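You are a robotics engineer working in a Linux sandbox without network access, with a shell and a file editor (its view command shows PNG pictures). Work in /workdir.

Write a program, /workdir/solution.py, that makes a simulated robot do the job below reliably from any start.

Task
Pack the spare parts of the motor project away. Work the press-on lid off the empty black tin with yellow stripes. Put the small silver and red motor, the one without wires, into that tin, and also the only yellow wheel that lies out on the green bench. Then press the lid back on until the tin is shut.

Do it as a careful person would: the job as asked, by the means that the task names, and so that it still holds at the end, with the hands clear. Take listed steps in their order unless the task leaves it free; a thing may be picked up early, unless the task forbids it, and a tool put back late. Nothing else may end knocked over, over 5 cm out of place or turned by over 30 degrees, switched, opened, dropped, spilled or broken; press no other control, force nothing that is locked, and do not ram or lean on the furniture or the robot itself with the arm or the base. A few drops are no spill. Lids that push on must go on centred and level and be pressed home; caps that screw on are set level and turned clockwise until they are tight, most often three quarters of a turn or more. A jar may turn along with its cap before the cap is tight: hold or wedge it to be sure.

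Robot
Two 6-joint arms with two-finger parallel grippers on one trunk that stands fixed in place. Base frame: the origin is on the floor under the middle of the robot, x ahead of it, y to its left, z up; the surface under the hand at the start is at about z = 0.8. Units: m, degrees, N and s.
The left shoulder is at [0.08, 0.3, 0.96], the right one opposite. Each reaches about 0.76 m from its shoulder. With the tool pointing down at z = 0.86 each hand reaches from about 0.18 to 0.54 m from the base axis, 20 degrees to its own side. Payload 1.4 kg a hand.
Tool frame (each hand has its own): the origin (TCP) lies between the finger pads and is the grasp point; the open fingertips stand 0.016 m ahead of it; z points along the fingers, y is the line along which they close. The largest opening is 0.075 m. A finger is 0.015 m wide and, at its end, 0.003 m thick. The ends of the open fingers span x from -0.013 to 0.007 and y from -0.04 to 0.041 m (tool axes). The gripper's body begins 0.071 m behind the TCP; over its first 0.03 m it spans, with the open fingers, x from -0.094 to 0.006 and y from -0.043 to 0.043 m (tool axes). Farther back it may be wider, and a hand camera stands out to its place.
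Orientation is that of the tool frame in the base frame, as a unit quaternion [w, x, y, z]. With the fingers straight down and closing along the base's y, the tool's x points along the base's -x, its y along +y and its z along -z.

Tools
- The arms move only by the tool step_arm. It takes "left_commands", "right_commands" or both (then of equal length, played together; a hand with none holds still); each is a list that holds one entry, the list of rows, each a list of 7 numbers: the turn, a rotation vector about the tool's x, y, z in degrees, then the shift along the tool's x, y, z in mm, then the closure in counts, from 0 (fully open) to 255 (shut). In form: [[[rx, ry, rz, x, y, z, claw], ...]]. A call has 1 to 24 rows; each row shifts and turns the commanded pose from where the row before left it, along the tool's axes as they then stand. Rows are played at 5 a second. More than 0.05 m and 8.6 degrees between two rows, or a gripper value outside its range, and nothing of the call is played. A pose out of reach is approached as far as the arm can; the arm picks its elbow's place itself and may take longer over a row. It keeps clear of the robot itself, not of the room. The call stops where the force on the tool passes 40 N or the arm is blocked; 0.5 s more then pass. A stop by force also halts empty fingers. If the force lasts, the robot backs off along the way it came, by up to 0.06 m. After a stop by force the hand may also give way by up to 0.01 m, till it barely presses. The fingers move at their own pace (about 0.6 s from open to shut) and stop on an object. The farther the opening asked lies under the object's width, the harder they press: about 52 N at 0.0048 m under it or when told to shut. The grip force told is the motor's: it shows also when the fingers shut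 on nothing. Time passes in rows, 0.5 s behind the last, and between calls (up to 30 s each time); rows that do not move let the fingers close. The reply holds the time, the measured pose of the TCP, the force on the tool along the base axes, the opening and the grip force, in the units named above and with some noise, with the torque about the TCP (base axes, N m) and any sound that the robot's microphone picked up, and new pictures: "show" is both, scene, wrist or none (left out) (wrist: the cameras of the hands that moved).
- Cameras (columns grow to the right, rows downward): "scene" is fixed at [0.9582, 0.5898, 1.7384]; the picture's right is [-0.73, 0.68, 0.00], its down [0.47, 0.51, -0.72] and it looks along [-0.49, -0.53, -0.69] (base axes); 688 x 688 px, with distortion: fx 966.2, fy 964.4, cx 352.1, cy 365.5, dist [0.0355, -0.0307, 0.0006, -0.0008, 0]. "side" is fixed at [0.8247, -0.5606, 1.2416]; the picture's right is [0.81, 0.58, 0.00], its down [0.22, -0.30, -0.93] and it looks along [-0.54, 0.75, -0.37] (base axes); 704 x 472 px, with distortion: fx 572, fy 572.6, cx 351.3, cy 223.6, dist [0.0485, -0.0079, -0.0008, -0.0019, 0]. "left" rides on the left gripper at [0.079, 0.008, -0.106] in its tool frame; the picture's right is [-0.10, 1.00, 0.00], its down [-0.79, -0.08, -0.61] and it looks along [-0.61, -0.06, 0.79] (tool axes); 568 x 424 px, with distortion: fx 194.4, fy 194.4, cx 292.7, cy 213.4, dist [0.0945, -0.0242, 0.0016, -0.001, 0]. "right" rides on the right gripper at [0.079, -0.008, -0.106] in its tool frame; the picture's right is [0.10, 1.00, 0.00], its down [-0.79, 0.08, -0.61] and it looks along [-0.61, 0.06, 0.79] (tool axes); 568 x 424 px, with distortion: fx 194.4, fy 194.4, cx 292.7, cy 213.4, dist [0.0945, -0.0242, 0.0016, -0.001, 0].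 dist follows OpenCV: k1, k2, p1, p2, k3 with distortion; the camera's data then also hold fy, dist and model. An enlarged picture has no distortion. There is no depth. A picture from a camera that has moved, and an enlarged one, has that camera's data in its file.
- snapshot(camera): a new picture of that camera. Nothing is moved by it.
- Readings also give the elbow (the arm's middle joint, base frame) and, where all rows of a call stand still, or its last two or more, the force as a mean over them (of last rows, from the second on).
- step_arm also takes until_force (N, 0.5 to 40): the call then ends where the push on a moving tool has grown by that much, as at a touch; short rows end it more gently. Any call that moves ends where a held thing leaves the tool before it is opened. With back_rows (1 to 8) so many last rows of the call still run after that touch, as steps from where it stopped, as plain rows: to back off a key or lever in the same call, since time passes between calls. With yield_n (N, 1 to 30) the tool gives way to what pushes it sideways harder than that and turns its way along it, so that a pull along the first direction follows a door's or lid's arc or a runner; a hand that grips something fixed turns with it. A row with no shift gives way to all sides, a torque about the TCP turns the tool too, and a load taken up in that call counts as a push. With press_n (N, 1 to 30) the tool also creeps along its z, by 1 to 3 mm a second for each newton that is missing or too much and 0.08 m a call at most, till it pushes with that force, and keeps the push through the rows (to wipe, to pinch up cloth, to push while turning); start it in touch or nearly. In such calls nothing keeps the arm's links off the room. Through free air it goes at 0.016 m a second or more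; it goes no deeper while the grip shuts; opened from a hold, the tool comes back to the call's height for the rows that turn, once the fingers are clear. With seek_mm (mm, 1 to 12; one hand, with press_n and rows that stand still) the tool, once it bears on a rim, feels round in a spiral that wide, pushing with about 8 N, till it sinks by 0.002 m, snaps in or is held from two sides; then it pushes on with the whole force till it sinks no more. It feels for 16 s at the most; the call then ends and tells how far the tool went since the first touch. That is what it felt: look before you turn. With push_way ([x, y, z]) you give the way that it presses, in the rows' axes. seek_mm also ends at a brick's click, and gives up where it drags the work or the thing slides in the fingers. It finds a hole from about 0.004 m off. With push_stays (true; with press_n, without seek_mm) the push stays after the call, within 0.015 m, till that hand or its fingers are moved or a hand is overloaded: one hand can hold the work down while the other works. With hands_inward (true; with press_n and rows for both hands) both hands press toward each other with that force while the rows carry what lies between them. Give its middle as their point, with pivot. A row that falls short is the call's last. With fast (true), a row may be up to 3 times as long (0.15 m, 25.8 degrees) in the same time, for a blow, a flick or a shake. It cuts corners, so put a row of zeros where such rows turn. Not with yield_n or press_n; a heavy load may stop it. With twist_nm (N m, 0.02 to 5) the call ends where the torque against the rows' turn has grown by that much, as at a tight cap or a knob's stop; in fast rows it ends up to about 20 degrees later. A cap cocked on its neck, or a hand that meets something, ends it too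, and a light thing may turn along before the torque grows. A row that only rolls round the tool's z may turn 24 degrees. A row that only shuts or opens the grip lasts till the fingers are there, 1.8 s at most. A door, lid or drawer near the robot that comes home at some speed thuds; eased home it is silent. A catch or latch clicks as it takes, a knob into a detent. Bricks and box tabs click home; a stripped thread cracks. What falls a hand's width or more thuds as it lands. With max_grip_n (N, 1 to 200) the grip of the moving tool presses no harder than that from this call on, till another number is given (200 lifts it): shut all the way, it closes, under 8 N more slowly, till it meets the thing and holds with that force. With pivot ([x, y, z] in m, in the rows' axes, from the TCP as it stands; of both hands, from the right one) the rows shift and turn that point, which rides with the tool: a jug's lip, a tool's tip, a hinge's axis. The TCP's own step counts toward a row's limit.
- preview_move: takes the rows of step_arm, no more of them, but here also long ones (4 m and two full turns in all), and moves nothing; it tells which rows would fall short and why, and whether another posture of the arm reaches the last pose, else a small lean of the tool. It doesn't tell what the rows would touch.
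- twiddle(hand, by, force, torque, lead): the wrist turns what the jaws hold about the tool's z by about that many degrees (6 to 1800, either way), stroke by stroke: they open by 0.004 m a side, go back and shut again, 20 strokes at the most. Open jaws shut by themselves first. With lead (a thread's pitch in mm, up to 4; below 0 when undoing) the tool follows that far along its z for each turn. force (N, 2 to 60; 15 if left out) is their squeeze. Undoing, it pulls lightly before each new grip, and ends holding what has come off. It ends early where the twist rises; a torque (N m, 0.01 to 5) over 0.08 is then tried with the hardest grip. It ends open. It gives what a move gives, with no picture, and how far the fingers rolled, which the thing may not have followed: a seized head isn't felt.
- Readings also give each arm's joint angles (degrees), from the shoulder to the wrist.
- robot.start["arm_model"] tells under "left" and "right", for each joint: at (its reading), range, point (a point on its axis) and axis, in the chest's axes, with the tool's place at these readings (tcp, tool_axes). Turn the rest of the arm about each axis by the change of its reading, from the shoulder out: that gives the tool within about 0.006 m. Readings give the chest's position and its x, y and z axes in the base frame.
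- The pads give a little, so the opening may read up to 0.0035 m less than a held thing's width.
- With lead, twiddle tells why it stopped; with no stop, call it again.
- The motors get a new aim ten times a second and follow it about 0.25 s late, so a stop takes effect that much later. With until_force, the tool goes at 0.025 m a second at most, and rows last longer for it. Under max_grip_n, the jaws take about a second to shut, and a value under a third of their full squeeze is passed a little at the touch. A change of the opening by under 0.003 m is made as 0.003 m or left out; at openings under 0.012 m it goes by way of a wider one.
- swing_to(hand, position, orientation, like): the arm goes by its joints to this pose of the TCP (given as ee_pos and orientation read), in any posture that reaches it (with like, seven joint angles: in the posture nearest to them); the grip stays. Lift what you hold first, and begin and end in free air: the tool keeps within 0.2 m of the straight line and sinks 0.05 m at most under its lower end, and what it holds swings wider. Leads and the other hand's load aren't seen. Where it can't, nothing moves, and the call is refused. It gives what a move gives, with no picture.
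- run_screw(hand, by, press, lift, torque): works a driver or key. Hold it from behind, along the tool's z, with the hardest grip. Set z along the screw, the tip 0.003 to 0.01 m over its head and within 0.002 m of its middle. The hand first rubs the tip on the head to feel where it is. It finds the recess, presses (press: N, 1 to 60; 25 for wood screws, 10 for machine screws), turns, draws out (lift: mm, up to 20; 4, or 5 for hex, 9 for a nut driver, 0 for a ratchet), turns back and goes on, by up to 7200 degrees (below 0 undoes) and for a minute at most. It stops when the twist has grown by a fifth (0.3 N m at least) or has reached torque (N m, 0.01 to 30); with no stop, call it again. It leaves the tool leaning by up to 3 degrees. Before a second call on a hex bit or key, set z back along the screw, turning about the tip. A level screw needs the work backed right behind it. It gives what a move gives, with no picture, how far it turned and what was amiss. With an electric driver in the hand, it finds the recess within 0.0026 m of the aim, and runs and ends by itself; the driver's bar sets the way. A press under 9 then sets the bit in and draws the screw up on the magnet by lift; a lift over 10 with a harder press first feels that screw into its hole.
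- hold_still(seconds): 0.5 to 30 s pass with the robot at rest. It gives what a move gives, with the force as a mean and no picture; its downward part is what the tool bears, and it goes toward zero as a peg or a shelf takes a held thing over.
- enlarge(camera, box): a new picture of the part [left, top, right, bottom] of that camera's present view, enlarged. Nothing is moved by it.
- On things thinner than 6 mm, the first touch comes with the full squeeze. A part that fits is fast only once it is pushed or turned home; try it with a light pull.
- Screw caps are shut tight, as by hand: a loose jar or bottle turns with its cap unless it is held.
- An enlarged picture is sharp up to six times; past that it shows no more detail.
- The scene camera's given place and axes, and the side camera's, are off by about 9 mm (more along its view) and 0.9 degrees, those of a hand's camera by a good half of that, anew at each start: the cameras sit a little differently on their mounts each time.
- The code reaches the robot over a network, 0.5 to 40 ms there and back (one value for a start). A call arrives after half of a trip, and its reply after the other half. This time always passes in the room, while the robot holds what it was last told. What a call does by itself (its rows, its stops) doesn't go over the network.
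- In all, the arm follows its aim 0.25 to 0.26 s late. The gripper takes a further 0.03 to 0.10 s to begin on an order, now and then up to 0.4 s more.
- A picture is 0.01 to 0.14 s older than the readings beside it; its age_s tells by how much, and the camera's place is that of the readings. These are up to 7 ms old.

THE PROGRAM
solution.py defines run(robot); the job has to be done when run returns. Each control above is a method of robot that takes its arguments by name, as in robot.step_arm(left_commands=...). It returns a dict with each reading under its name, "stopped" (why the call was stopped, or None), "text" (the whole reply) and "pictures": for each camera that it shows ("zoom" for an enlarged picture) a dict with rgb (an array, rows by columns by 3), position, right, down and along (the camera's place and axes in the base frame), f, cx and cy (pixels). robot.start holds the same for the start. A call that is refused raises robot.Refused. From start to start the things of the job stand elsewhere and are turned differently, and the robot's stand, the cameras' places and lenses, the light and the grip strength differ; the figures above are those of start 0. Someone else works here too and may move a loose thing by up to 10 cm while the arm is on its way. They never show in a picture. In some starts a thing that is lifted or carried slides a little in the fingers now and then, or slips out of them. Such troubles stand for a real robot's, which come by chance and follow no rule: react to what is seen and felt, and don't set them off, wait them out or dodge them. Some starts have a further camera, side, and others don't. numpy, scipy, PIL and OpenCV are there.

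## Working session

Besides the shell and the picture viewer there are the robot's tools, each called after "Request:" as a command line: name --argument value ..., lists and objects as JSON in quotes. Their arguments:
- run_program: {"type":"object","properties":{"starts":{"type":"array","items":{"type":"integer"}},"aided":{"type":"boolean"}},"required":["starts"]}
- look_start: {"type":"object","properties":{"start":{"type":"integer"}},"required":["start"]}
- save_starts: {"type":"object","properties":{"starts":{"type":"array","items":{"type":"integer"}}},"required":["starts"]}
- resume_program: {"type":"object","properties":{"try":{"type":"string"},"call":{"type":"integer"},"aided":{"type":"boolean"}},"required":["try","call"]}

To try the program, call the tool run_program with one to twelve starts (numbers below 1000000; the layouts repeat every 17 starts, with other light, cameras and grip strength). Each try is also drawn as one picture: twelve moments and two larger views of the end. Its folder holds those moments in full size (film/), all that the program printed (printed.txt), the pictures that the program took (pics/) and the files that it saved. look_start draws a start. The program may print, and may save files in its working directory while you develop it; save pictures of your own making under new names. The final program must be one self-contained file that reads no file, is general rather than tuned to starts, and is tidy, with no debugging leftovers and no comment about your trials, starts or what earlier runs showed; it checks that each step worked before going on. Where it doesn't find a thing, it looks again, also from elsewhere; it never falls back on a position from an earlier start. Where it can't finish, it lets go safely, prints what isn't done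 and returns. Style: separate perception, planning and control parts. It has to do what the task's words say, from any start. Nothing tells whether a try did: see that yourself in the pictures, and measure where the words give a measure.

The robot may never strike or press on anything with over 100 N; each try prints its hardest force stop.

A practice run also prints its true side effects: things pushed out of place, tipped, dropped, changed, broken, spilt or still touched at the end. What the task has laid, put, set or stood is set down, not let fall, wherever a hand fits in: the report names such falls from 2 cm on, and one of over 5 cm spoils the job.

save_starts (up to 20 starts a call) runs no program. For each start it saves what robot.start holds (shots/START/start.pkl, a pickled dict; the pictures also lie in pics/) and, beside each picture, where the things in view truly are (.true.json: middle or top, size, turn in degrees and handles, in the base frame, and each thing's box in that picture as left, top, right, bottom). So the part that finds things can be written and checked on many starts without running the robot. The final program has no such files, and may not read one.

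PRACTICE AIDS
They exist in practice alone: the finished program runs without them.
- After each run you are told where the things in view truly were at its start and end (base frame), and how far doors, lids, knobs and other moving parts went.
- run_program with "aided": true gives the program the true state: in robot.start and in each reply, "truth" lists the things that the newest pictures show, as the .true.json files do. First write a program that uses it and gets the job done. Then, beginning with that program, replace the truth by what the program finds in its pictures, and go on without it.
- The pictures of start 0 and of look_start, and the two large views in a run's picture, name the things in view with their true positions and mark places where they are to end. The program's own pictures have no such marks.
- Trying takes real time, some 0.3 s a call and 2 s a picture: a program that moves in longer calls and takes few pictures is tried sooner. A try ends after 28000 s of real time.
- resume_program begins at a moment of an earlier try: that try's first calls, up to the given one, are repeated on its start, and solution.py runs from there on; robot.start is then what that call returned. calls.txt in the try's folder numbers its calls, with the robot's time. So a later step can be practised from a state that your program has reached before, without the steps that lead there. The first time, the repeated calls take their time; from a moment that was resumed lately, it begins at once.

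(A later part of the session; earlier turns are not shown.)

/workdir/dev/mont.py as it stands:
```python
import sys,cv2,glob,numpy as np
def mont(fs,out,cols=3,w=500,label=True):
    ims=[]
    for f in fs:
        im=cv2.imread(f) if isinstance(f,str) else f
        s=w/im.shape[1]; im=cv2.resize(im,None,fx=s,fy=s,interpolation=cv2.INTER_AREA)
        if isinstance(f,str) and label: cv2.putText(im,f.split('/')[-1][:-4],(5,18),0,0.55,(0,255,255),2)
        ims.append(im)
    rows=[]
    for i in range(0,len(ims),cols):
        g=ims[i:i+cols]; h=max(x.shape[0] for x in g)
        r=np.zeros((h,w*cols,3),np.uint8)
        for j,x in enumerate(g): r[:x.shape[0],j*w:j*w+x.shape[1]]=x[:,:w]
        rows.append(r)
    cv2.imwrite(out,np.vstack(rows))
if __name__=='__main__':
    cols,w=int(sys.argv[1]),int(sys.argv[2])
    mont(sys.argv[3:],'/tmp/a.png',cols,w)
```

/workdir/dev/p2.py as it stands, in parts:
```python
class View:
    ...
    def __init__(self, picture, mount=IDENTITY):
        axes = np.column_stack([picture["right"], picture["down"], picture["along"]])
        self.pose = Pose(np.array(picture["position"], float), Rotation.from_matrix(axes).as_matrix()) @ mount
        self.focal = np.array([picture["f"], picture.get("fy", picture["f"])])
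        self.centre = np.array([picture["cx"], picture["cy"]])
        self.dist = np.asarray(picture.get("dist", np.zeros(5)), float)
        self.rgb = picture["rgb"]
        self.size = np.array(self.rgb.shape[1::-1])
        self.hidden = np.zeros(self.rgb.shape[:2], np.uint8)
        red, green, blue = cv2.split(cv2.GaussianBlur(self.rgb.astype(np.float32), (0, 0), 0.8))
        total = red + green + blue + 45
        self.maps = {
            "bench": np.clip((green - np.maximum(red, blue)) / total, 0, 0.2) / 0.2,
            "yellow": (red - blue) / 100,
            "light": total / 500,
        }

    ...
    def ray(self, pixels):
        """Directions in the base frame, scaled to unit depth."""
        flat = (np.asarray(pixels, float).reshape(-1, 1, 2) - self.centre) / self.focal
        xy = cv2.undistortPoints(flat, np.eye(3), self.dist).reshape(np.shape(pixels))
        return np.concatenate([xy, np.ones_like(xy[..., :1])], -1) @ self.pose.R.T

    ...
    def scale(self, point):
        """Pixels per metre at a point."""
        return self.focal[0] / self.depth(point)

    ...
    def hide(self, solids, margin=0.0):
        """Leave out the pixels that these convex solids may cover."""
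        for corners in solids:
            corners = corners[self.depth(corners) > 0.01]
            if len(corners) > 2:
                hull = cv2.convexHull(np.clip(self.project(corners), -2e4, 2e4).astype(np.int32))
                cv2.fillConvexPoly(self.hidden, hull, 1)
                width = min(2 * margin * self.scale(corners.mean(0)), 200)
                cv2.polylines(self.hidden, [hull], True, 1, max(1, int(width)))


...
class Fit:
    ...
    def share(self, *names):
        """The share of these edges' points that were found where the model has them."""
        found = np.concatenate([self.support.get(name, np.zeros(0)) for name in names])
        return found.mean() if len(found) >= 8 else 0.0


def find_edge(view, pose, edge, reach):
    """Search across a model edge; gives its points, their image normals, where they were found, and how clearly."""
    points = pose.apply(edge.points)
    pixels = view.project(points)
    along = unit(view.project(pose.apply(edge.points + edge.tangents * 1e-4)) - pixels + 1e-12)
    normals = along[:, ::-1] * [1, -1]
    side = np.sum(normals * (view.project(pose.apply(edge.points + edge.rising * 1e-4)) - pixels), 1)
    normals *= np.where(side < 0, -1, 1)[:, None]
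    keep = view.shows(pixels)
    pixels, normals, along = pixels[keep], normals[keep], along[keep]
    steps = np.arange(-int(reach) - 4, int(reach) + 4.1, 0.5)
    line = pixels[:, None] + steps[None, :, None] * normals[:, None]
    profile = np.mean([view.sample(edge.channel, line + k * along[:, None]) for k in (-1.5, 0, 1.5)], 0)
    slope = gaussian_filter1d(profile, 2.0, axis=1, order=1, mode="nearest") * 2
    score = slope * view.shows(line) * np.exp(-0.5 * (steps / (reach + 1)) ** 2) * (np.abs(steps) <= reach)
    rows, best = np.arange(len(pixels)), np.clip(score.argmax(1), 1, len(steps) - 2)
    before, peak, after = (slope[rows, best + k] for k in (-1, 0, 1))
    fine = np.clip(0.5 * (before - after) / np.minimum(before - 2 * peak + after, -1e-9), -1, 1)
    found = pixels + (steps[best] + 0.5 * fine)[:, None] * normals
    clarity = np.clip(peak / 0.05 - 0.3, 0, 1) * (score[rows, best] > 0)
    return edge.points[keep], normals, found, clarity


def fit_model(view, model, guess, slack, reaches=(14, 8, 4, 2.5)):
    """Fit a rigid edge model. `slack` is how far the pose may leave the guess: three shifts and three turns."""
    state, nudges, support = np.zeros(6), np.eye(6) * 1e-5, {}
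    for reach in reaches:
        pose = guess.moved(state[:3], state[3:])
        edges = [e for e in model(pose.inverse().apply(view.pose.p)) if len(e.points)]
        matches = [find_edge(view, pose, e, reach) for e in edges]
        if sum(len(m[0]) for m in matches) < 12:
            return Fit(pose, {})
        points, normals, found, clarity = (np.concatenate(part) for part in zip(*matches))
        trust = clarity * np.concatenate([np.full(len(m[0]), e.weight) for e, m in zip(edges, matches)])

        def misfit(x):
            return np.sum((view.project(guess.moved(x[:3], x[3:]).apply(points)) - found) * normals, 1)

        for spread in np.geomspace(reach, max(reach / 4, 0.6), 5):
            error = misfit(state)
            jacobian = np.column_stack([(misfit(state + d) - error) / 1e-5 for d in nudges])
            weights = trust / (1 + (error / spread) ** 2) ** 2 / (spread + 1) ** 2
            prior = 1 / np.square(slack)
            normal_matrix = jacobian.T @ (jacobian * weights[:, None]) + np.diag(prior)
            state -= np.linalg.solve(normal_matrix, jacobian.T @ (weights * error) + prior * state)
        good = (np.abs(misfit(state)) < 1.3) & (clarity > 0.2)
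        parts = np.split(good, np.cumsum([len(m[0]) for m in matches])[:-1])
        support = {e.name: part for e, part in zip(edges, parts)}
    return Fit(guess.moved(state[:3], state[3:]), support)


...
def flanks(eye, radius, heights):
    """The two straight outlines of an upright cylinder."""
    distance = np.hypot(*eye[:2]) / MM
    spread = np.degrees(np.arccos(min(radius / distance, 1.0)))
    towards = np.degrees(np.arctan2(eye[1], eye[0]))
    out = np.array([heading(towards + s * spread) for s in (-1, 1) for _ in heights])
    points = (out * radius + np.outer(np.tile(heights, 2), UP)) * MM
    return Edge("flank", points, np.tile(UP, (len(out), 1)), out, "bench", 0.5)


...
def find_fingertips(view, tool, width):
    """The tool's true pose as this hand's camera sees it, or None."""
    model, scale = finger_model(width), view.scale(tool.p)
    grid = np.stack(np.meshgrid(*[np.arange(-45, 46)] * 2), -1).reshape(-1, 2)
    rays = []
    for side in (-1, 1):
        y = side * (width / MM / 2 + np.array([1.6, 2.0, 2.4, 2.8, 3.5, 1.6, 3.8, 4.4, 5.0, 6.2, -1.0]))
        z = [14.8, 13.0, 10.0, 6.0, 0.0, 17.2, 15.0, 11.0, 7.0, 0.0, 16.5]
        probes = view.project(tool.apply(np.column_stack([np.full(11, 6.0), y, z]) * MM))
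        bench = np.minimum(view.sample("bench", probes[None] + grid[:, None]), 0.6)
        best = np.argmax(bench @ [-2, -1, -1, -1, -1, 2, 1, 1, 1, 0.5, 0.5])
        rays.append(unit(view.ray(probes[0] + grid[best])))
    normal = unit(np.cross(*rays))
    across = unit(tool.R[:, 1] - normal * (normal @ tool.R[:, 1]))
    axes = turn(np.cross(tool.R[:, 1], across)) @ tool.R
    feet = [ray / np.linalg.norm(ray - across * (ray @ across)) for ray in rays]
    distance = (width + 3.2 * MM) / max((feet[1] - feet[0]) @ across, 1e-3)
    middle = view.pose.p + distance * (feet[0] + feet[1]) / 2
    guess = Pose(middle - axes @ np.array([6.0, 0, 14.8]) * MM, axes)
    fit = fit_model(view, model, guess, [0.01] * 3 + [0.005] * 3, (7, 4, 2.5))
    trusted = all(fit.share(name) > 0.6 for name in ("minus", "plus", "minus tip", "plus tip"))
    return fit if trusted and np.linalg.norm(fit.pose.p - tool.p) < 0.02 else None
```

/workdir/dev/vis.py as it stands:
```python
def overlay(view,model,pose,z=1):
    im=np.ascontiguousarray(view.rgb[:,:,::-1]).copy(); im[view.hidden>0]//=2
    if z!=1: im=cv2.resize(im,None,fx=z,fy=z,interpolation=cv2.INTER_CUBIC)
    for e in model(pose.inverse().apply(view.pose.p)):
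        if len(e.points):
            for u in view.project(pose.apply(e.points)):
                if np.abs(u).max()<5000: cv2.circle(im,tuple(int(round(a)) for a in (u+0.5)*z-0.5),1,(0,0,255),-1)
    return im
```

View /tmp/a.png

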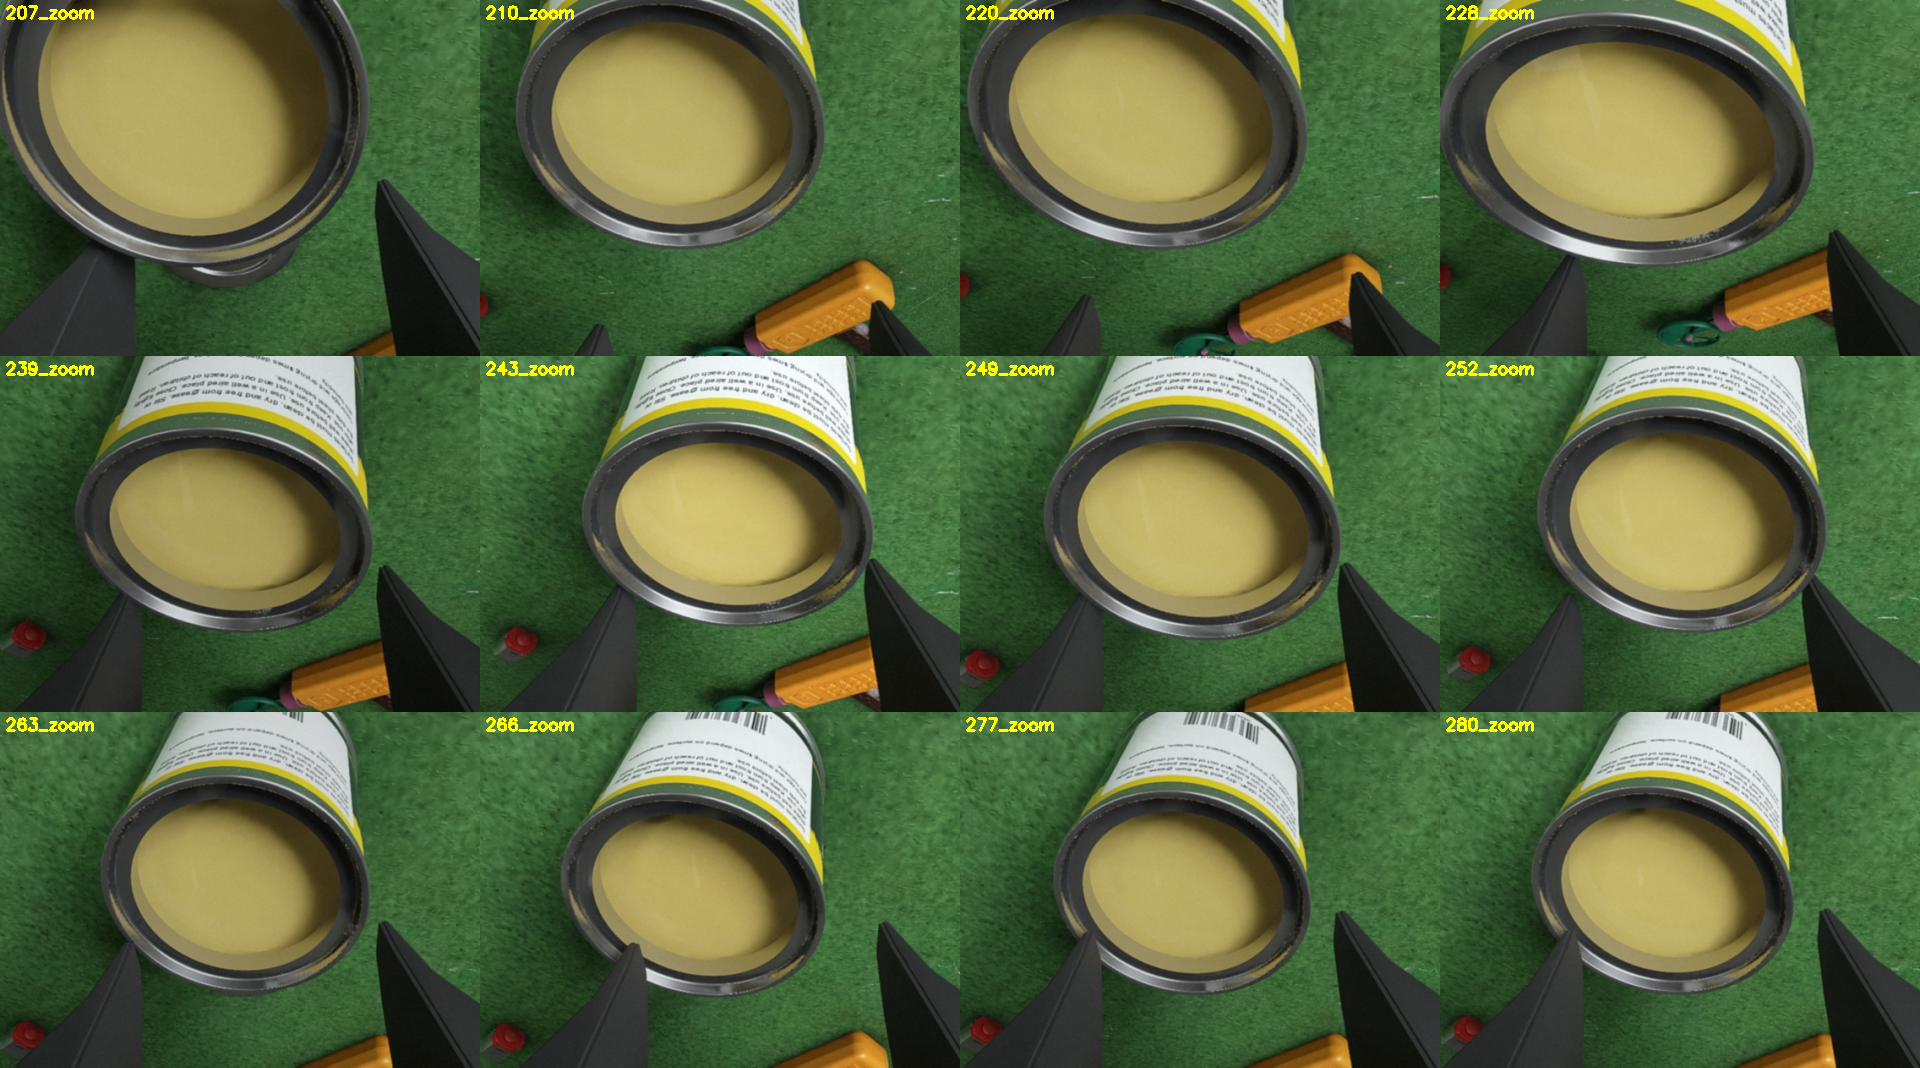

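```bash
mkdir -p /workdir/src; cd /workdir/src
cat > a_head.py <<'E'
"""Pack the spare motor and the yellow wheel into the tin, and press its lid back on.

The arms' readings are too rough for this work, so every grip is steered by the hand's own camera,
which is first tied to the fingertips that it sees. Shapes are given in mm, all else in m, N and degrees.
"""
import itertools
from dataclasses import dataclass
from typing import Callable

import cv2
import numpy as np
from scipy.ndimage import gaussian_filter1d, map_coordinates
from scipy.spatial.transform import Rotation

MM = 1e-3
UP = np.array([0.0, 0.0, 1.0])
BENCH = 0.80


# ---------------------------------------------------------------- geometry

def unit(v):
    v = np.asarray(v, float)
    return v / np.linalg.norm(v, axis=-1, keepdims=True)


def turn(vector):
    return Rotation.from_rotvec(vector).as_matrix()


def turn_vector(matrix):
    return Rotation.from_matrix(matrix).as_rotvec()


def yawed(yaw):
    return turn(UP * np.radians(yaw))


def upright(axis):
    """The smallest rotation that takes the vertical to `axis`."""
    cross = np.cross(UP, unit(axis))
    sine = np.linalg.norm(cross)
    return np.eye(3) if sine < 1e-9 else turn(cross / sine * np.arctan2(sine, unit(axis)[2]))


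def heading(yaw):
    angle = np.radians(yaw)
    return np.stack([np.cos(angle), np.sin(angle), np.zeros_like(angle)], -1)


def bearing(vector):
    return np.degrees(np.arctan2(vector[1], vector[0]))


def apart(a, b):
    """The level distance between points."""
    return np.linalg.norm((np.asarray(a) - b)[..., :2], axis=-1)


def ring(radius, height, count=12):
    """Points of a level circle that is given in mm."""
    return (heading(np.arange(count) * 360 / count) * radius + UP * height) * MM


def bench_grid(x_range, y_range, step):
    x, y = np.meshgrid(np.arange(*x_range, step), np.arange(*y_range, step))
    return np.column_stack([x.ravel(), y.ravel(), np.full(x.size, BENCH)])


@dataclass
class Pose:
    p: np.ndarray
    R: np.ndarray

    def __matmul__(self, other):
        return Pose(self.p + self.R @ other.p, self.R @ other.R)

    def inverse(self):
        return Pose(-self.R.T @ self.p, self.R.T)

    def apply(self, points):
        return np.asarray(points, float) @ self.R.T + self.p

    def moved(self, shift=(0, 0, 0), spin=(0, 0, 0)):
        return Pose(self.p + np.asarray(shift, float), turn(spin) @ self.R)

    def toward(self, other, share):
        return self.moved((other.p - self.p) * share, turn_vector(other.R @ self.R.T) * share)

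    def angle_to(self, other):
        return np.degrees(np.linalg.norm(turn_vector(other.R @ self.R.T)))

    @property
    def axis(self):
        return self.R[:, 2]

    @property
    def lean(self):
        return np.degrees(np.arccos(np.clip(self.R[2, 2], -1, 1)))


IDENTITY = Pose(np.zeros(3), np.eye(3))


def standing(point):
    return Pose(np.array(point, float), np.eye(3))


E
cat > b_see.py <<'E'
# ---------------------------------------------------------------- perception: pictures and edge fitting

def given_pose(picture):
    axes = np.column_stack([picture["right"], picture["down"], picture["along"]])
    return Pose(np.array(picture["position"], float), Rotation.from_matrix(axes).as_matrix())


class View:
    """One picture, its camera, and maps of the colours that matter here."""

    def __init__(self, picture, pose=None):
        self.pose = pose or given_pose(picture)
        self.focal = np.array([picture["f"], picture.get("fy", picture["f"])])
        self.centre = np.array([picture["cx"], picture["cy"]])
        self.dist = np.asarray(picture.get("dist", np.zeros(5)), float)
        self.rgb = picture["rgb"]
        self.size = np.array(self.rgb.shape[1::-1])
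        self.hidden = np.zeros(self.rgb.shape[:2], np.uint8)
        red, green, blue = cv2.split(cv2.GaussianBlur(self.rgb.astype(np.float32), (0, 0), 0.8))
        total = red + green + blue + 45
        self.maps = {
            "bench": np.clip((green - np.maximum(red, blue)) / total / 0.2, 0, 1),
            "yellow": np.clip((np.minimum(red, green) - blue - 2 * np.maximum(green - red, 0)) / total / 0.1, 0, 1),
            "red": np.clip((red - green - 1.5 * np.abs(green - blue)) / total / 0.12, 0, 1),
            "warm": (red - blue) / 100,
            "light": total / 500,
        }
        self.maps["green"] = np.clip(self.maps["bench"] * 3 - 0.5, 0, 1)

    def depth(self, points):
        return (np.asarray(points, float) - self.pose.p) @ self.pose.axis

    def project(self, points):
        local = (np.asarray(points, float) - self.pose.p) @ self.pose.R
        depth = np.maximum(local[..., 2], 1e-3)
        x, y = local[..., 0] / depth, local[..., 1] / depth
        k1, k2, p1, p2, _ = self.dist
        r2 = np.minimum(x * x + y * y, 4.0)
        k = 1 + k1 * r2 + k2 * r2 * r2
        bent = [x * k + 2 * p1 * x * y + p2 * (r2 + 2 * x * x), y * k + p1 * (r2 + 2 * y * y) + 2 * p2 * x * y]
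        return np.stack(bent, -1) * self.focal + self.centre

    def ray(self, pixels):
        """Directions in the base frame, scaled to unit depth."""
        flat = (np.asarray(pixels, float).reshape(-1, 1, 2) - self.centre) / self.focal
        xy = cv2.undistortPoints(flat, np.eye(3), self.dist).reshape(np.shape(pixels))
        return np.concatenate([xy, np.ones_like(xy[..., :1])], -1) @ self.pose.R.T

    def on_level(self, pixels, height):
        rays = self.ray(pixels)
        return self.pose.p + rays * ((height - self.pose.p[2]) / rays[..., 2:])

    def scale(self, point):
        """Pixels per metre at a point."""
        return self.focal[0] / max(self.depth(point), 0.02)

    def shows(self, pixels, margin=2):
        inside = np.all((pixels > margin) & (pixels < self.size - 1 - margin), -1)
        column, row = np.moveaxis(np.clip(pixels, 0, self.size - 1).astype(int), -1, 0)
        return inside & (self.hidden[row, column] == 0)

    def sample(self, name, pixels):
        return map_coordinates(self.maps[name], [pixels[..., 1], pixels[..., 0]], order=1, mode="nearest")

    def colour(self, name, points):
        """A map's value where these points are seen; zero where they are out of sight."""
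        pixels = self.project(points)
        return self.sample(name, pixels) * self.shows(pixels)

    def hide(self, solids, margin=0.0):
        """Leave out the pixels that these convex solids may cover."""
        for corners in solids:
            corners = corners[self.depth(corners) > 0.01]
            if len(corners) > 2:
                hull = cv2.convexHull(np.clip(self.project(corners), -2e4, 2e4).astype(np.int32))
                cv2.fillConvexPoly(self.hidden, hull, 1)
                width = min(2 * margin * self.scale(corners.mean(0)), 200)
                cv2.polylines(self.hidden, [hull], True, 1, max(1, int(width)))


@dataclass
class Edge:
    """A model edge: points, their tangents, and the way in which the named map rises across it."""
    name: str
    points: np.ndarray
    tangents: np.ndarray
    rising: np.ndarray
    channel: str
    weight: float = 1.0

    def part(self, keep):
        return Edge(self.name, self.points[keep], self.tangents[keep], self.rising[keep], self.channel, self.weight)


@dataclass
class Fit:
    pose: Pose
    support: dict

    def share(self, *names):
        """The share of these edges' points that were found where the model has them."""
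        found = np.concatenate([self.support.get(name, np.zeros(0)) for name in names])
        return found.mean() if len(found) >= 8 else 0.0

    @property
    def quality(self):
        return np.mean([self.share(name) for name in self.support] or [0.0])


def find_edge(view, pose, edge, reach):
    """Search across a model edge; gives its points, their image normals, where they were found, and how clearly."""
    pixels = view.project(pose.apply(edge.points))
    along = unit(view.project(pose.apply(edge.points + edge.tangents * 1e-4)) - pixels + 1e-12)
    normals = along[:, ::-1] * [1, -1]
    side = np.sum(normals * (view.project(pose.apply(edge.points + edge.rising * 1e-4)) - pixels), 1)
    normals *= np.where(side < 0, -1, 1)[:, None]
    keep = view.shows(pixels)
    pixels, normals, along = pixels[keep], normals[keep], along[keep]
    steps = np.arange(-int(reach) - 4, int(reach) + 4.1, 0.5)
    line = pixels[:, None] + steps[None, :, None] * normals[:, None]
    profile = np.mean([view.sample(edge.channel, line + k * along[:, None]) for k in (-1.5, 0, 1.5)], 0)
    slope = gaussian_filter1d(profile, 2.0, axis=1, order=1, mode="nearest") * 2
    score = slope * view.shows(line) * np.exp(-0.5 * (steps / (reach + 1)) ** 2) * (np.abs(steps) <= reach)
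    rows, best = np.arange(len(pixels)), np.clip(score.argmax(1), 1, len(steps) - 2)
    before, peak, after = (slope[rows, best + k] for k in (-1, 0, 1))
    fine = np.clip(0.5 * (before - after) / np.minimum(before - 2 * peak + after, -1e-9), -1, 1)
    found = pixels + (steps[best] + 0.5 * fine)[:, None] * normals
    clarity = np.clip(peak / 0.05 - 0.3, 0, 1) * (score[rows, best] > 0)
    return edge.points[keep], normals, found, clarity


def fit_model(view, model, guess, slack, reaches=(20, 12, 7, 4, 2.5)):
    """Fit a rigid edge model. `slack` is how far the pose may leave the guess: three shifts and three turns."""
    state, nudges, support = np.zeros(6), np.eye(6) * 1e-5, {}
    prior = 1 / np.square(slack)
    for reach in reaches:
        pose = guess.moved(state[:3], state[3:])
        edges = [e for e in model(pose.inverse().apply(view.pose.p)) if len(e.points)]
        matches = [find_edge(view, pose, e, reach) for e in edges]
        if sum(len(m[0]) for m in matches) < 12:
            return Fit(pose, {})
        points, normals, found, clarity = (np.concatenate(part) for part in zip(*matches))
        trust = clarity * np.concatenate([np.full(len(m[0]), e.weight) for e, m in zip(edges, matches)])

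        def misfit(x):
            return np.sum((view.project(guess.moved(x[:3], x[3:]).apply(points)) - found) * normals, 1)

        for spread in np.geomspace(reach, max(reach / 4, 0.6), 5):
            error = misfit(state)
            jacobian = np.column_stack([(misfit(state + d) - error) / 1e-5 for d in nudges])
            weights = trust / (1 + (error / spread) ** 2) ** 2 / (spread + 1) ** 2
            normal_matrix = jacobian.T @ (jacobian * weights[:, None]) + np.diag(prior)
            state -= np.linalg.solve(normal_matrix, jacobian.T @ (weights * error) + prior * state)
        good = (np.abs(misfit(state)) < 1.3) & (clarity > 0.2)
        parts = np.split(good, np.cumsum([len(m[0]) for m in matches])[:-1])
        support = {e.name: part for e, part in zip(edges, parts)}
    return Fit(guess.moved(state[:3], state[3:]), support)


def outlines(mask, least):
    contours, _ = cv2.findContours(mask.astype(np.uint8), cv2.RETR_EXTERNAL, cv2.CHAIN_APPROX_NONE)
    return [c[:, 0].astype(np.float32) for c in contours if len(c) >= 8 and cv2.contourArea(c) >= least]


def yellow_discs(view, radius):
    """Where level yellow discs of this radius would lie; tried at several strengths, since glare pales them."""
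    hue, saturation, value = cv2.split(cv2.cvtColor(cv2.GaussianBlur(view.rgb, (0, 0), 0.7), cv2.COLOR_RGB2HSV))
    yellow = (hue >= 13) & (hue <= 37) & (value > 50)
    found = []
    for outline in (c for level in (115, 80, 55, 35) for c in outlines(yellow & (saturation > level), 150)):
        if view.ray(outline)[:, 2].max() > -0.1:
            continue
        level = view.pose.p[2] - 0.1
        flat = (view.on_level(outline, level)[:, :2] / MM).astype(np.float32)
        centre, axes, _ = cv2.fitEllipse(flat)
        filled = cv2.contourArea(flat) / (np.pi / 4 * axes[0] * axes[1] + 1e-9)
        if min(axes) > 0.65 * max(axes) and 0.9 < filled < 1.1:
            way = np.array([centre[0] * MM, centre[1] * MM, level]) - view.pose.p
            breadth = np.ptp(flat @ unit(np.cross(UP, way) + 1e-9)[:2])
            middle = view.pose.p + way * 2 * radius / breadth
            if all(np.linalg.norm(middle - other) > 0.004 for other in found):
                found.append(middle)
    return found


# ---------------------------------------------------------------- perception: the things and their shapes

SHAPE = dict(dot=[10.86, 73.32], lid=[31.7, 74.5], rim=[36.2, 70.3], band=[35.55, 65.1], foot=[36.33, 5.0],
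             flank=[35.6, 0], mouth=[28.5, 70.0], dish=[12.1, 6.6], tyre=[14.6, 6.0], tread=[14.6, 1.0],
             loose_dot=[10.86, 1.8], loose_top=[31.7, 3.0], loose_foot=[31.7, 2.0])


def circle(name, channel, radial, axial=0.0, count=90, weight=1.0):
    """The level circle SHAPE[name]; the map rises `radial` outward and `axial` upward across it."""
    out = heading(np.arange(count) * 360 / count)
    return Edge(name, ring(*SHAPE[name], count), np.cross(UP, out), out * radial + UP * axial, channel, weight)


def far_half(edge, eye, sign=1):
    return edge.part(sign * np.sum((edge.points - eye)[:, :2] * edge.points[:, :2], 1) > 0)


def in_sight(edge, eye, cylinders):
    """The part of an edge that no upright cylinder (radius, bottom, top) hides from the eye."""
    keep = np.ones(len(edge.points), bool)
    way = eye - edge.points
    for radius, bottom, top in np.array(cylinders) * MM:
        ends = np.sort((np.array([bottom, top]) - edge.points[:, 2:]) / (way[:, 2:] + 1e-12), 1)
        low, high = np.clip(ends, 0, 1).T
        nearest = -np.sum(edge.points[:, :2] * way[:, :2], 1) / np.sum(way[:, :2] ** 2, 1)
        passing = edge.points[:, :2] + np.clip(nearest, low, high)[:, None] * way[:, :2]
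        keep &= (high <= low) | (np.linalg.norm(passing, axis=1) > radius)
    return edge.part(keep)


def flanks(eye, radius, heights):
    """The two straight outlines of an upright cylinder."""
    spread = np.degrees(np.arccos(min(radius * MM / np.hypot(*eye[:2]), 1.0)))
    out = heading(bearing(eye) + np.repeat([-spread, spread], len(heights)))
    points = (out * radius + np.outer(np.tile(heights, 2), UP)) * MM
    return Edge("flank", points, np.tile(UP, (len(out), 1)), out, "bench", 0.5)


def tin_body(eye):
    collar = (37.5, 67.0, 71.0)
    return [
        circle("rim", "bench", 1, count=120),
        in_sight(circle("band", "warm", 0, -1), eye, [(35.0, 0, 69.5), (36.9, 67.0, 71.0)]),
        in_sight(circle("foot", "bench", 1, weight=0.5), eye, [(35.6, 4, 69), collar]),
        in_sight(flanks(eye, SHAPE["flank"][0], np.arange(10, 60, 2.0)), eye, [collar]),
    ]


def open_tin(eye):
    return tin_body(eye) + [circle("mouth", "warm", -1)]


def shut_tin(eye):
    rim, *rest = tin_body(eye)
    lid = circle("lid", "bench", 1)
    beyond = eye + (lid.points - eye) * ((0.070 - eye[2]) / (lid.points[:, 2:] - eye[2]))
    return [in_sight(rim, eye, [(32.5, 71.5, 75.0)]), *rest, lid.part(apart(beyond, 0) > 0.0372),
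            circle("dot", "warm", -1, count=60, weight=2.0)]


def loose_lid(eye):
    return [circle("loose_dot", "warm", -1, count=60, weight=2.0),
            far_half(circle("loose_top", "bench", 1), eye), far_half(circle("loose_foot", "bench", 1), eye, -1)]


def wheel(eye):
    return [circle("dish", "light", -1, count=60, weight=2.0),
            far_half(circle("tyre", "bench", 1), eye), far_half(circle("tread", "bench", 1), eye, -1)]


def best_fit(view, model, guesses, disc, accept):
    """The best accepted fit from these guesses and from the yellow discs near them, or None."""
    radius, height = SHAPE[disc]
    discs = [standing(middle - UP * height * MM) for middle in yellow_discs(view, radius * MM)]
    seeds = [d for d in discs if np.linalg.norm(d.p - guesses[0].p) < 0.06][:2] + guesses
    fits = [fit_model(view, model, seed, [0.015] * 3 + [0.06, 0.06, 1e-4]) for seed in seeds]
    return max((f for f in fits if f.pose.lean < 14 and accept(f)), key=lambda f: f.quality, default=None)


def inspect_shut_tin(view, guesses):
    return best_fit(view, shut_tin, guesses, "dot",
                    lambda f: f.share("dot") > 0.6 and f.share("band") > 0.5 and f.share("rim") > 0.3)


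def inspect_open_tin(view, guesses):
    return best_fit(view, open_tin, guesses, "mouth",
                    lambda f: f.share("mouth") > 0.45 and f.share("band") > 0.5 and f.share("rim") > 0.3)


def inspect_lid(view, guesses):
    return best_fit(view, loose_lid, guesses, "loose_dot",
                    lambda f: f.share("loose_dot") > 0.6 and f.share("loose_top", "loose_foot") > 0.3)


def inspect_wheel(view, guesses):
    def accept(fit):
        dish, tyre = (view.colour("light", fit.pose.apply(ring(r, 6))).mean() for r in (8, 13.4))
        return fit.share("dish") > 0.6 and fit.share("tyre", "tread") > 0.4 and dish > 1.3 * tyre
    return best_fit(view, wheel, guesses, "dish", accept)


def motor_slice(x):
    """The motor's cross-section, a circle with two flats; its x runs from the shaft to the red cap."""
    angles = np.radians([-50, -25, 0, 25, 50, 130, 155, 180, 205, 230])
    return np.column_stack([np.full(10, x), 10 * np.cos(angles), 7.6 + 10 * np.sin(angles)]) * MM


MOTOR_CAN = np.vstack([motor_slice(-12.5), motor_slice(7.5)])
MOTOR_CAP = np.vstack([motor_slice(7.5), motor_slice(12.5)])


def inspect_motor(view, guesses):
    """Match the motor's red cap and bare metal top as regions; its sides only mirror the bench."""
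    return max(filter(None, (match_motor(view, guess) for guess in guesses)), key=lambda f: f.quality, default=None)


def match_motor(view, guess):
    pixels, zoom = 96, 1.3 / MM / view.scale(guess.p)
    corner = view.project(guess.p + UP * 0.008) - pixels / 2 / zoom
    warp = np.array([[zoom, 0, -zoom * corner[0]], [0, zoom, -zoom * corner[1]]])
    seen = 1 - view.hidden.astype(np.float32)
    red, metal = (cv2.warpAffine(m * seen, warp, (pixels, pixels))
                  for m in (view.maps["red"], (1 - view.maps["green"]) * (1 - view.maps["red"])))
    if red.sum() < 25:
        return None

    def region(pose, corners):
        hull = cv2.convexHull(((view.project(pose.apply(corners)) - corner) * zoom * 16).astype(np.int32))
        return cv2.fillConvexPoly(np.zeros((pixels, pixels), np.uint8), hull, 255, cv2.LINE_AA, 4) / np.float32(255)

    def overlaps(pose):
        cap, top = region(pose, MOTOR_CAP), region(pose, MOTOR_CAN[MOTOR_CAN[:, 2] > 0.015])
        can = region(pose, MOTOR_CAN)
        if pose.inverse().apply(view.pose.p)[0] < 0.0075:
            cap = cap * (1 - can)
        return (np.minimum(cap, red).sum() / np.maximum(cap, red).sum(),
                (top * metal).sum() / (top.sum() + 1), (can * metal).sum() / (metal.sum() + 1))

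    def score(pose):
        return np.dot(overlaps(pose), [2, 1, 0.5])

    patch = np.array([red.sum(0), red.sum(1)]) @ np.arange(pixels) / red.sum() / zoom + corner
    cap = view.on_level(patch, guess.p[2] + 0.012) - UP * 0.012
    best = max((Pose(cap - heading(yaw) * 0.010, yawed(yaw)) for yaw in range(0, 360, 15)), key=score)
    away = unit(cap - view.pose.p) * np.linalg.norm(cap - view.pose.p) / 0.05
    level = score(best)
    for step in np.array([2, 1, 0.5, 0.25]) * MM:
        for _ in range(8):
            arm = best.R[:, 0] * 0.010
            moves = [(way * step, 0 * UP) for way in (best.R[:, 0], best.R[:, 1], away)]
            moves += [(-np.cross(UP, arm) * step * 60, UP * step * 60), (0 * UP, UP * step * 60)]
            trials = [best.moved(sign * shift, sign * spin) for shift, spin in moves for sign in (-1, 1)]
            scores = [score(trial) for trial in trials]
            if max(scores) <= level:
                break
            best, level = trials[np.argmax(scores)], max(scores)
    cap, top, alone = overlaps(best)
    fit = Fit(best, {"cap": np.full(8, cap), "top": np.full(8, top), "alone": np.full(8, alone)})
    right_size = 0.8 < view.depth(best.p) / view.depth(guess.p) < 1.25
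    return fit if right_size and cap > 0.45 and top > 0.55 else None


@dataclass(frozen=True)
class Kind:
    """A thing of the job. `marks` are circles that bear its colour, `body` circles that lie within its outline."""
    name: str
    radius: float
    height: float
    colour: str
    marks: tuple
    body: tuple
    inspect: Callable

    @property
    def middle(self):
        return UP * self.height / 2

    @property
    def bound(self):
        return np.hypot(self.radius, self.height / 2)


TIN_BODY = ((30, 72), (30, 38), (30, 8))
SHUT_TIN = Kind("tin", 0.0365, 0.075, "yellow", ((4, 73), (36, 63)), TIN_BODY, inspect_shut_tin)
OPEN_TIN = Kind("tin", 0.0365, 0.071, "yellow", ((15, 70),), TIN_BODY, inspect_open_tin)
LID = Kind("lid", 0.0355, 0.004, "yellow", ((4, 2),), ((14, 2), (26, 2)), inspect_lid)
WHEEL = Kind("wheel", 0.015, 0.007, "yellow", ((5, 6),), ((6, 6), (12, 5)), inspect_wheel)
MOTOR = Kind("motor", 0.017, 0.016, "red", ((10, 13),), ((3, 15),), inspect_motor)


def candidates(view, kind, places, count):
    """Those of the places where this picture most looks like the thing, best first."""
    places = places[view.shows(view.project(places + kind.middle))]
    marks = np.sort(view.colour(kind.colour, places[:, None] + np.vstack([ring(*m) for m in kind.marks])), 1)
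    mark = marks[:, -2:].mean(1)
    places, mark = places[mark > 0.1], mark[mark > 0.1]
    body = view.project(places[:, None] + np.vstack([ring(*b) for b in kind.body]))
    solid = np.mean((1 - view.sample("green", body)) * np.where(view.shows(body), 1, 0.5), 1)
    sight = unit(places + kind.middle - view.pose.p)
    across = unit(np.cross(sight, UP) + 1e-9)
    halo = ring((kind.bound + 0.008) / MM, 0, 16)[:, :2] @ np.stack([across, np.cross(sight, across)], 1)
    free = view.colour("green", (places + kind.middle)[:, None] + halo).mean(1)
    score = np.sqrt(mark) * solid ** 2 * free
    found = []
    while len(found) < count and score.max(initial=0) > 0.12:
        found.append(standing(places[score.argmax()]))
        score[apart(places, found[-1].p) < kind.bound + 0.01] = 0
    return found


def recognise(view, kind, guess):
    """The thing's fit in a close view of about the right place, or None."""
    span = (-kind.bound - 0.015, kind.bound + 0.015)
    places = bench_grid(span, span, 0.002) - UP * BENCH + guess.p
    others = [c for c in candidates(view, kind, places, 1) if apart(c.p, guess.p) > 0.002]
    return kind.inspect(view, [guess] + others)


def looks_bare(view, places, radius):
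    """For each place, whether the bench is seen bare this far round it."""
    disc = np.vstack([ring(r, 0, int(r) + 1) for r in np.arange(0, radius / MM + 1, 6)])
    return (view.colour("green", places[:, None] + disc) > 0.3).mean(1) > 0.99


# ---------------------------------------------------------------- perception: the hand's own fingers

TIP = np.array([0.0, 0.0, 0.016])
FINGER_SECTIONS = ((0, -5, 2.7), (24, -31, 7), (43, -51, 14), (55, -72, 19), (62, -95, 21))


def finger_solids(width):
    """Each finger's corners in the tool frame, from its sections (back from the tip, far edge, thickness)."""
    return [np.array([[x, side * (width / MM / 2 + y), 16 - back] for back, far, thick in FINGER_SECTIONS
                      for x in (6, far) for y in (0, thick)]) * MM for side in (-1, 1)]


def fingertips(width):
    def model(_eye):
        back, edges = np.arange(2.0, 20.0, 0.75), []
        for name, side in (("minus", -1), ("plus", 1)):
            outer = [[6.0, side * (width / MM / 2 + 2.67 + 0.18 * b), 16 - b] for b in back]
            apex = [[6.0, side * (width / MM / 2 + y), 15.6] for y in np.linspace(1.3, 1.9, 8)]
            edges += [Edge(name, np.array(outer) * MM, np.tile([0, side * 0.18, -1.0], (len(outer), 1)),
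                           np.tile([0, side, 0.0], (len(outer), 1)), "bench"),
                      Edge(name + " tip", np.array(apex) * MM, np.tile([0, 1.0, 0], (8, 1)), np.tile(UP, (8, 1)), "bench")]
        return edges
    return model


def find_fingertips(view, tool, width):
    """The tool's pose as this hand's camera sees it against the bench, or None."""
    grid = np.stack(np.meshgrid(*[np.arange(-45, 46)] * 2), -1).reshape(-1, 2)
    rays = []
    for side in (-1, 1):
        y = side * (width / MM / 2 + np.array([1.6, 2.0, 2.4, 2.8, 3.5, 1.6, 3.8, 4.4, 5.0, 6.2, -1.0]))
        z = [14.8, 13.0, 10.0, 6.0, 0.0, 17.2, 15.0, 11.0, 7.0, 0.0, 16.5]
        probes = view.project(tool.apply(np.column_stack([np.full(11, 6.0), y, z]) * MM))
        bench = np.minimum(view.sample("bench", probes[None] + grid[:, None]), 0.6)
        best = np.argmax(bench @ [-2, -1, -1, -1, -1, 2, 1, 1, 1, 0.5, 0.5])
        rays.append(unit(view.ray(probes[0] + grid[best])))
    normal = unit(np.cross(*rays))
    across = unit(tool.R[:, 1] - normal * (normal @ tool.R[:, 1]))
    axes = turn(np.cross(tool.R[:, 1], across)) @ tool.R
    feet = [ray / np.linalg.norm(ray - across * (ray @ across)) for ray in rays]
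    distance = (width + 3.2 * MM) / max((feet[1] - feet[0]) @ across, 1e-3)
    middle = view.pose.p + distance * (feet[0] + feet[1]) / 2
    guess = Pose(middle - axes @ np.array([6.0, 0, 14.8]) * MM, axes)
    fit = fit_model(view, fingertips(width), guess, [0.01] * 3 + [0.005] * 3, (7, 4, 2.5))
    trusted = all(fit.share(name) > 0.6 for name in ("minus", "plus", "minus tip", "plus tip"))
    return fit.pose if trusted and np.linalg.norm(fit.pose.p - tool.p) < 0.02 else None


E
cat > /workdir/dev/lib.py <<'E'
import sys,glob,json,pickle,os
sys.path.insert(0,'/workdir/dev')
from mont import mont
for _f in sorted(glob.glob('/workdir/src/[a-e]_*.py')): exec(compile(open(_f).read(),_f,'exec'))
exec(open('/workdir/dev/vis.py').read())
np.set_printoptions(precision=3,suppress=True,linewidth=180)
def loadcam(f):
    c=json.load(open(f[:-4]+'.json')); c={k:(np.array(v) if isinstance(v,list) else v) for k,v in c.items()}
    c['rgb']=cv2.imread(f)[:,:,::-1].copy(); return c
def truths(s):
    T={}
    for f in glob.glob(f'/workdir/shots/{s}/pics/000_*.true.json'):
        for t in json.load(open(f))['things']: T.setdefault(t['name'],t)
    return T
NAMES={'tin':'empty wax polish tin','motor':'spare motor','wheel':'push-on toy wheel','lid':'lid'}
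E
cd /workdir; cat > dev/t_wide.py <<'E'
from lib import *
import time
G=bench_grid((0.2,0.72),(-0.5,0.5),0.003)
for s in range(17):
    d=pickle.load(open(f'/workdir/shots/{s}/start.pkl','rb')); T=truths(s); out=[]
    V={c:View(p) for c,p in d['pictures'].items()}; t0=time.time()
    for k in (SHUT_TIN,MOTOR,WHEEL):
        o=k.name+':'
        for c in ('scene','side','left','right'):
            C=candidates(V[c],k,G,4); e=[apart(x.p,T[NAMES[k.name]]['centre']) for x in C]
            i=[j for j,x in enumerate(e) if x<0.05]
            o+=' %s/%d'%('%d(%2d)'%(i[0],e[i[0]]*1000) if i else '-    ',len(C))
        out.append(o)
    print('%2d'%s,' | '.join(out),'%.1f'%(time.time()-t0))
E
cd dev; python3 t_wide.py
```

```text
 0 tin: 0(12)/4 0(17)/4 0( 7)/4 -    /4 | motor: 0(10)/4 0(13)/4 -    /4 -    /4 | wheel: 0(10)/4 0(21)/4 3( 9)/4 -    /4 3.4
 1 tin: 0(21)/4 0( 9)/4 -    /4 -    /4 | motor: 0(18)/4 0(13)/4 0(22)/4 0(22)/4 | wheel: 0(17)/4 2(34)/4 0(22)/4 -    /4 3.8
 2 tin: 0( 7)/4 0( 9)/4 0( 9)/4 -    /4 | motor: 0( 9)/4 0( 4)/3 -    /3 0(18)/4 | wheel: 0( 5)/4 0(15)/4 0( 5)/4 -    /4 3.3
 3 tin: 0(11)/4 0( 3)/4 0(14)/4 -    /4 | motor: 0( 8)/4 0( 2)/4 -    /4 0(10)/4 | wheel: 0(12)/4 0( 5)/4 0( 3)/4 -    /4 3.0
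 4 tin: 0(27)/4 0(32)/4 0(23)/4 -    /4 | motor: 0(18)/1 0(21)/4 -    /4 0(11)/4 | wheel: 0(25)/4 0(24)/4 0(15)/4 -    /4 2.3
 5 tin: 0( 6)/4 0(17)/4 0(10)/4 -    /4 | motor: 0( 2)/4 1(17)/4 -    /4 0(24)/4 | wheel: 0( 5)/4 0(15)/4 0( 2)/4 -    /4 2.9
 6 tin: 0(16)/4 0(46)/4 -    /4 3(27)/4 | motor: 0(11)/4 0(38)/4 -    /4 0(21)/4 | wheel: 0(15)/4 0(23)/4 -    /4 -    /4 3.3
 7 tin: 0(10)/4 0( 3)/4 1(10)/4 -    /4 | motor: 0( 7)/4 0( 4)/4 -    /4 0(20)/4 | wheel: 0( 8)/4 0( 2)/4 0( 3)/4 -    /4 2.9
 8 tin: 0(24)/4 0(34)/4 0(21)/4 -    /4 | motor: 0(23)/1 1(34)/4 -    /1 0(37)/4 | wheel: 0(21)/4 -    /4 0(13)/4 -    /4 3.6
 9 tin: 0(11)/4 0(10)/4 0(26)/4 -    /4 | motor: 0( 8)/4 0(10)/4 1(44)/4 0(28)/4 | wheel: 0( 4)/4 1( 9)/4 0( 7)/4 -    /4 3.0
10 tin: 0(10)/4 0(14)/4 0(30)/4 -    /4 | motor: 0(12)/4 0( 3)/4 -    /4 2( 4)/4 | wheel: 0(10)/4 0( 1)/4 0(26)/4 -    /4 3.0
11 tin: 0(12)/4 0(14)/4 -    /4 -    /4 | motor: -    /4 0(14)/4 -    /3 0( 7)/4 | wheel: 0( 6)/4 0(15)/4 0( 7)/4 -    /4 3.3
12 tin: 0( 6)/4 0(27)/4 0( 3)/4 -    /4 | motor: 0( 6)/4 1(21)/4 -    /4 0(11)/4 | wheel: 0( 3)/4 0(27)/4 -    /4 -    /4 3.0
13 tin: 0(10)/4 0(33)/4 -    /4 -    /4 | motor: 0( 8)/4 0(36)/4 -    /4 0(17)/4 | wheel: 0( 9)/4 0(38)/4 0( 3)/4 -    /4 3.8
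14 tin: 0(35)/4 0(13)/4 0(21)/4 -    /4 | motor: 0(33)/3 -    /4 0(34)/4 0( 7)/4 | wheel: 0(29)/4 -    /4 -    /4 -    /4 3.4
15 tin: 0( 8)/4 2(45)/4 0(35)/4 -    /4 | motor: 0(13)/4 0(49)/4 -    /4 0(20)/4 | wheel: 0(10)/4 0(33)/4 0( 5)/4 -    /4 3.7
16 tin: 0( 9)/4 0( 8)/4 0(16)/4 -    /4 | motor: 0(11)/2 0(12)/4 -    /4 0(17)/4 | wheel: 0( 8)/4 0( 7)/4 0(10)/4 -    /4 2.7
```

```bash
cd /workdir/dev; cat > t_obj.py <<'E'
from lib import *
import time
ims=[]
def draw_motor(v,f):
    im=v.rgb[:,:,::-1].copy()
    for P,c in ((MOTOR_CAP,(255,255,0)),(MOTOR_CAN,(255,0,255)),(MOTOR_CAN[MOTOR_CAN[:,2]>0.015],(0,255,255))):
        cv2.polylines(im,[cv2.convexHull(v.project(f.pose.apply(P)).astype(np.int32))],True,c,1)
    return im
if __name__=='__main__':
  for s in (0,3,6,7,13,14):
    d=pickle.load(open(f'../runs/007_start{s}/data.pkl','rb')); T=truths(s)
    for x in d['shots']:
        if x['tag']!='obj': continue
        k=MOTOR if x['h']=='right' else WHEEL; v=View(x['zoom']); g=standing([*T[NAMES[k.name]]['centre'][:2],0.8]); t0=time.time()
        f=recognise(v,k,g)
        print(s,k.name,None if f is None else ((f.pose.p-g.p)/MM,round(f.pose.lean,1),round(bearing(f.pose.R[:,0])),{n:round(f.share(n),2) for n in f.support}),round(time.time()-t0,2))
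        if f: ims.append(draw_motor(v,f) if k is MOTOR else overlay(v,wheel,f.pose))
  for n in (210,228,243,263,280):
    v=View(loadcam(f'../runs/023_start4/pics/{n}_zoom.png')); g=standing(v.on_level(v.size/2,0.865)-UP*0.065); t0=time.time()
    f=recognise(v,OPEN_TIN,g)
    print(n,None if f is None else (f.pose.p,round(f.pose.lean,1),{n:round(f.share(n),2) for n in f.support}),round(time.time()-t0,2),recognise(v,SHUT_TIN,g))
    if f: ims.append(overlay(v,open_tin,f.pose))
  mont(ims[:6]+ims[-2:],'/tmp/a.png',4,480)
E
python3 t_obj.py
```

```text
0 motor (array([-2.824,  9.708,  4.956]), np.float64(0.0), 89, {'cap': np.float32(0.79), 'top': np.float32(0.97), 'alone': np.float32(0.93)}) 0.15
3 wheel (array([3.66 , 3.906, 2.584]), np.float64(2.3), 0, {'dish': np.float64(1.0), 'tyre': np.float64(1.0), 'tread': np.float64(0.67)}) 0.15
3 motor (array([ -2.642,  13.172, -11.949]), np.float64(0.0), 87, {'cap': np.float32(0.82), 'top': np.float32(0.98), 'alone': np.float32(0.91)}) 0.06
6 wheel (array([  6.396, -14.931,   1.324]), np.float64(4.7), 0, {'dish': np.float64(1.0), 'tyre': np.float64(1.0), 'tread': np.float64(0.46)}) 0.09
7 motor (array([-2.441,  8.759,  4.788]), np.float64(0.0), 87, {'cap': np.float32(0.79), 'top': np.float32(0.98), 'alone': np.float32(0.92)}) 0.07
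13 wheel (array([-1.377,  2.021,  3.316]), np.float64(1.7), 0, {'dish': np.float64(1.0), 'tyre': np.float64(1.0), 'tread': np.float64(0.33)}) 0.11
13 motor (array([ -6.692,   5.103, -11.193]), np.float64(0.0), 87, {'cap': np.float32(0.83), 'top': np.float32(0.98), 'alone': np.float32(0.91)}) 0.09
14 wheel (array([ 6.515, -4.533, -7.049]), np.float64(2.8), 0, {'dish': np.float64(1.0), 'tyre': np.float64(1.0), 'tread': np.float64(0.55)}) 0.09
14 motor (array([  0.084,  10.265, -10.308]), np.float64(0.0), 88, {'cap': np.float32(0.83), 'top': np.float32(0.98), 'alone': np.float32(0.92)}) 0.08
210 None 0.17 None
228 None 0.15 None
243 None 0.17 None
263 None 0.19 None
280 None 0.16 None
```

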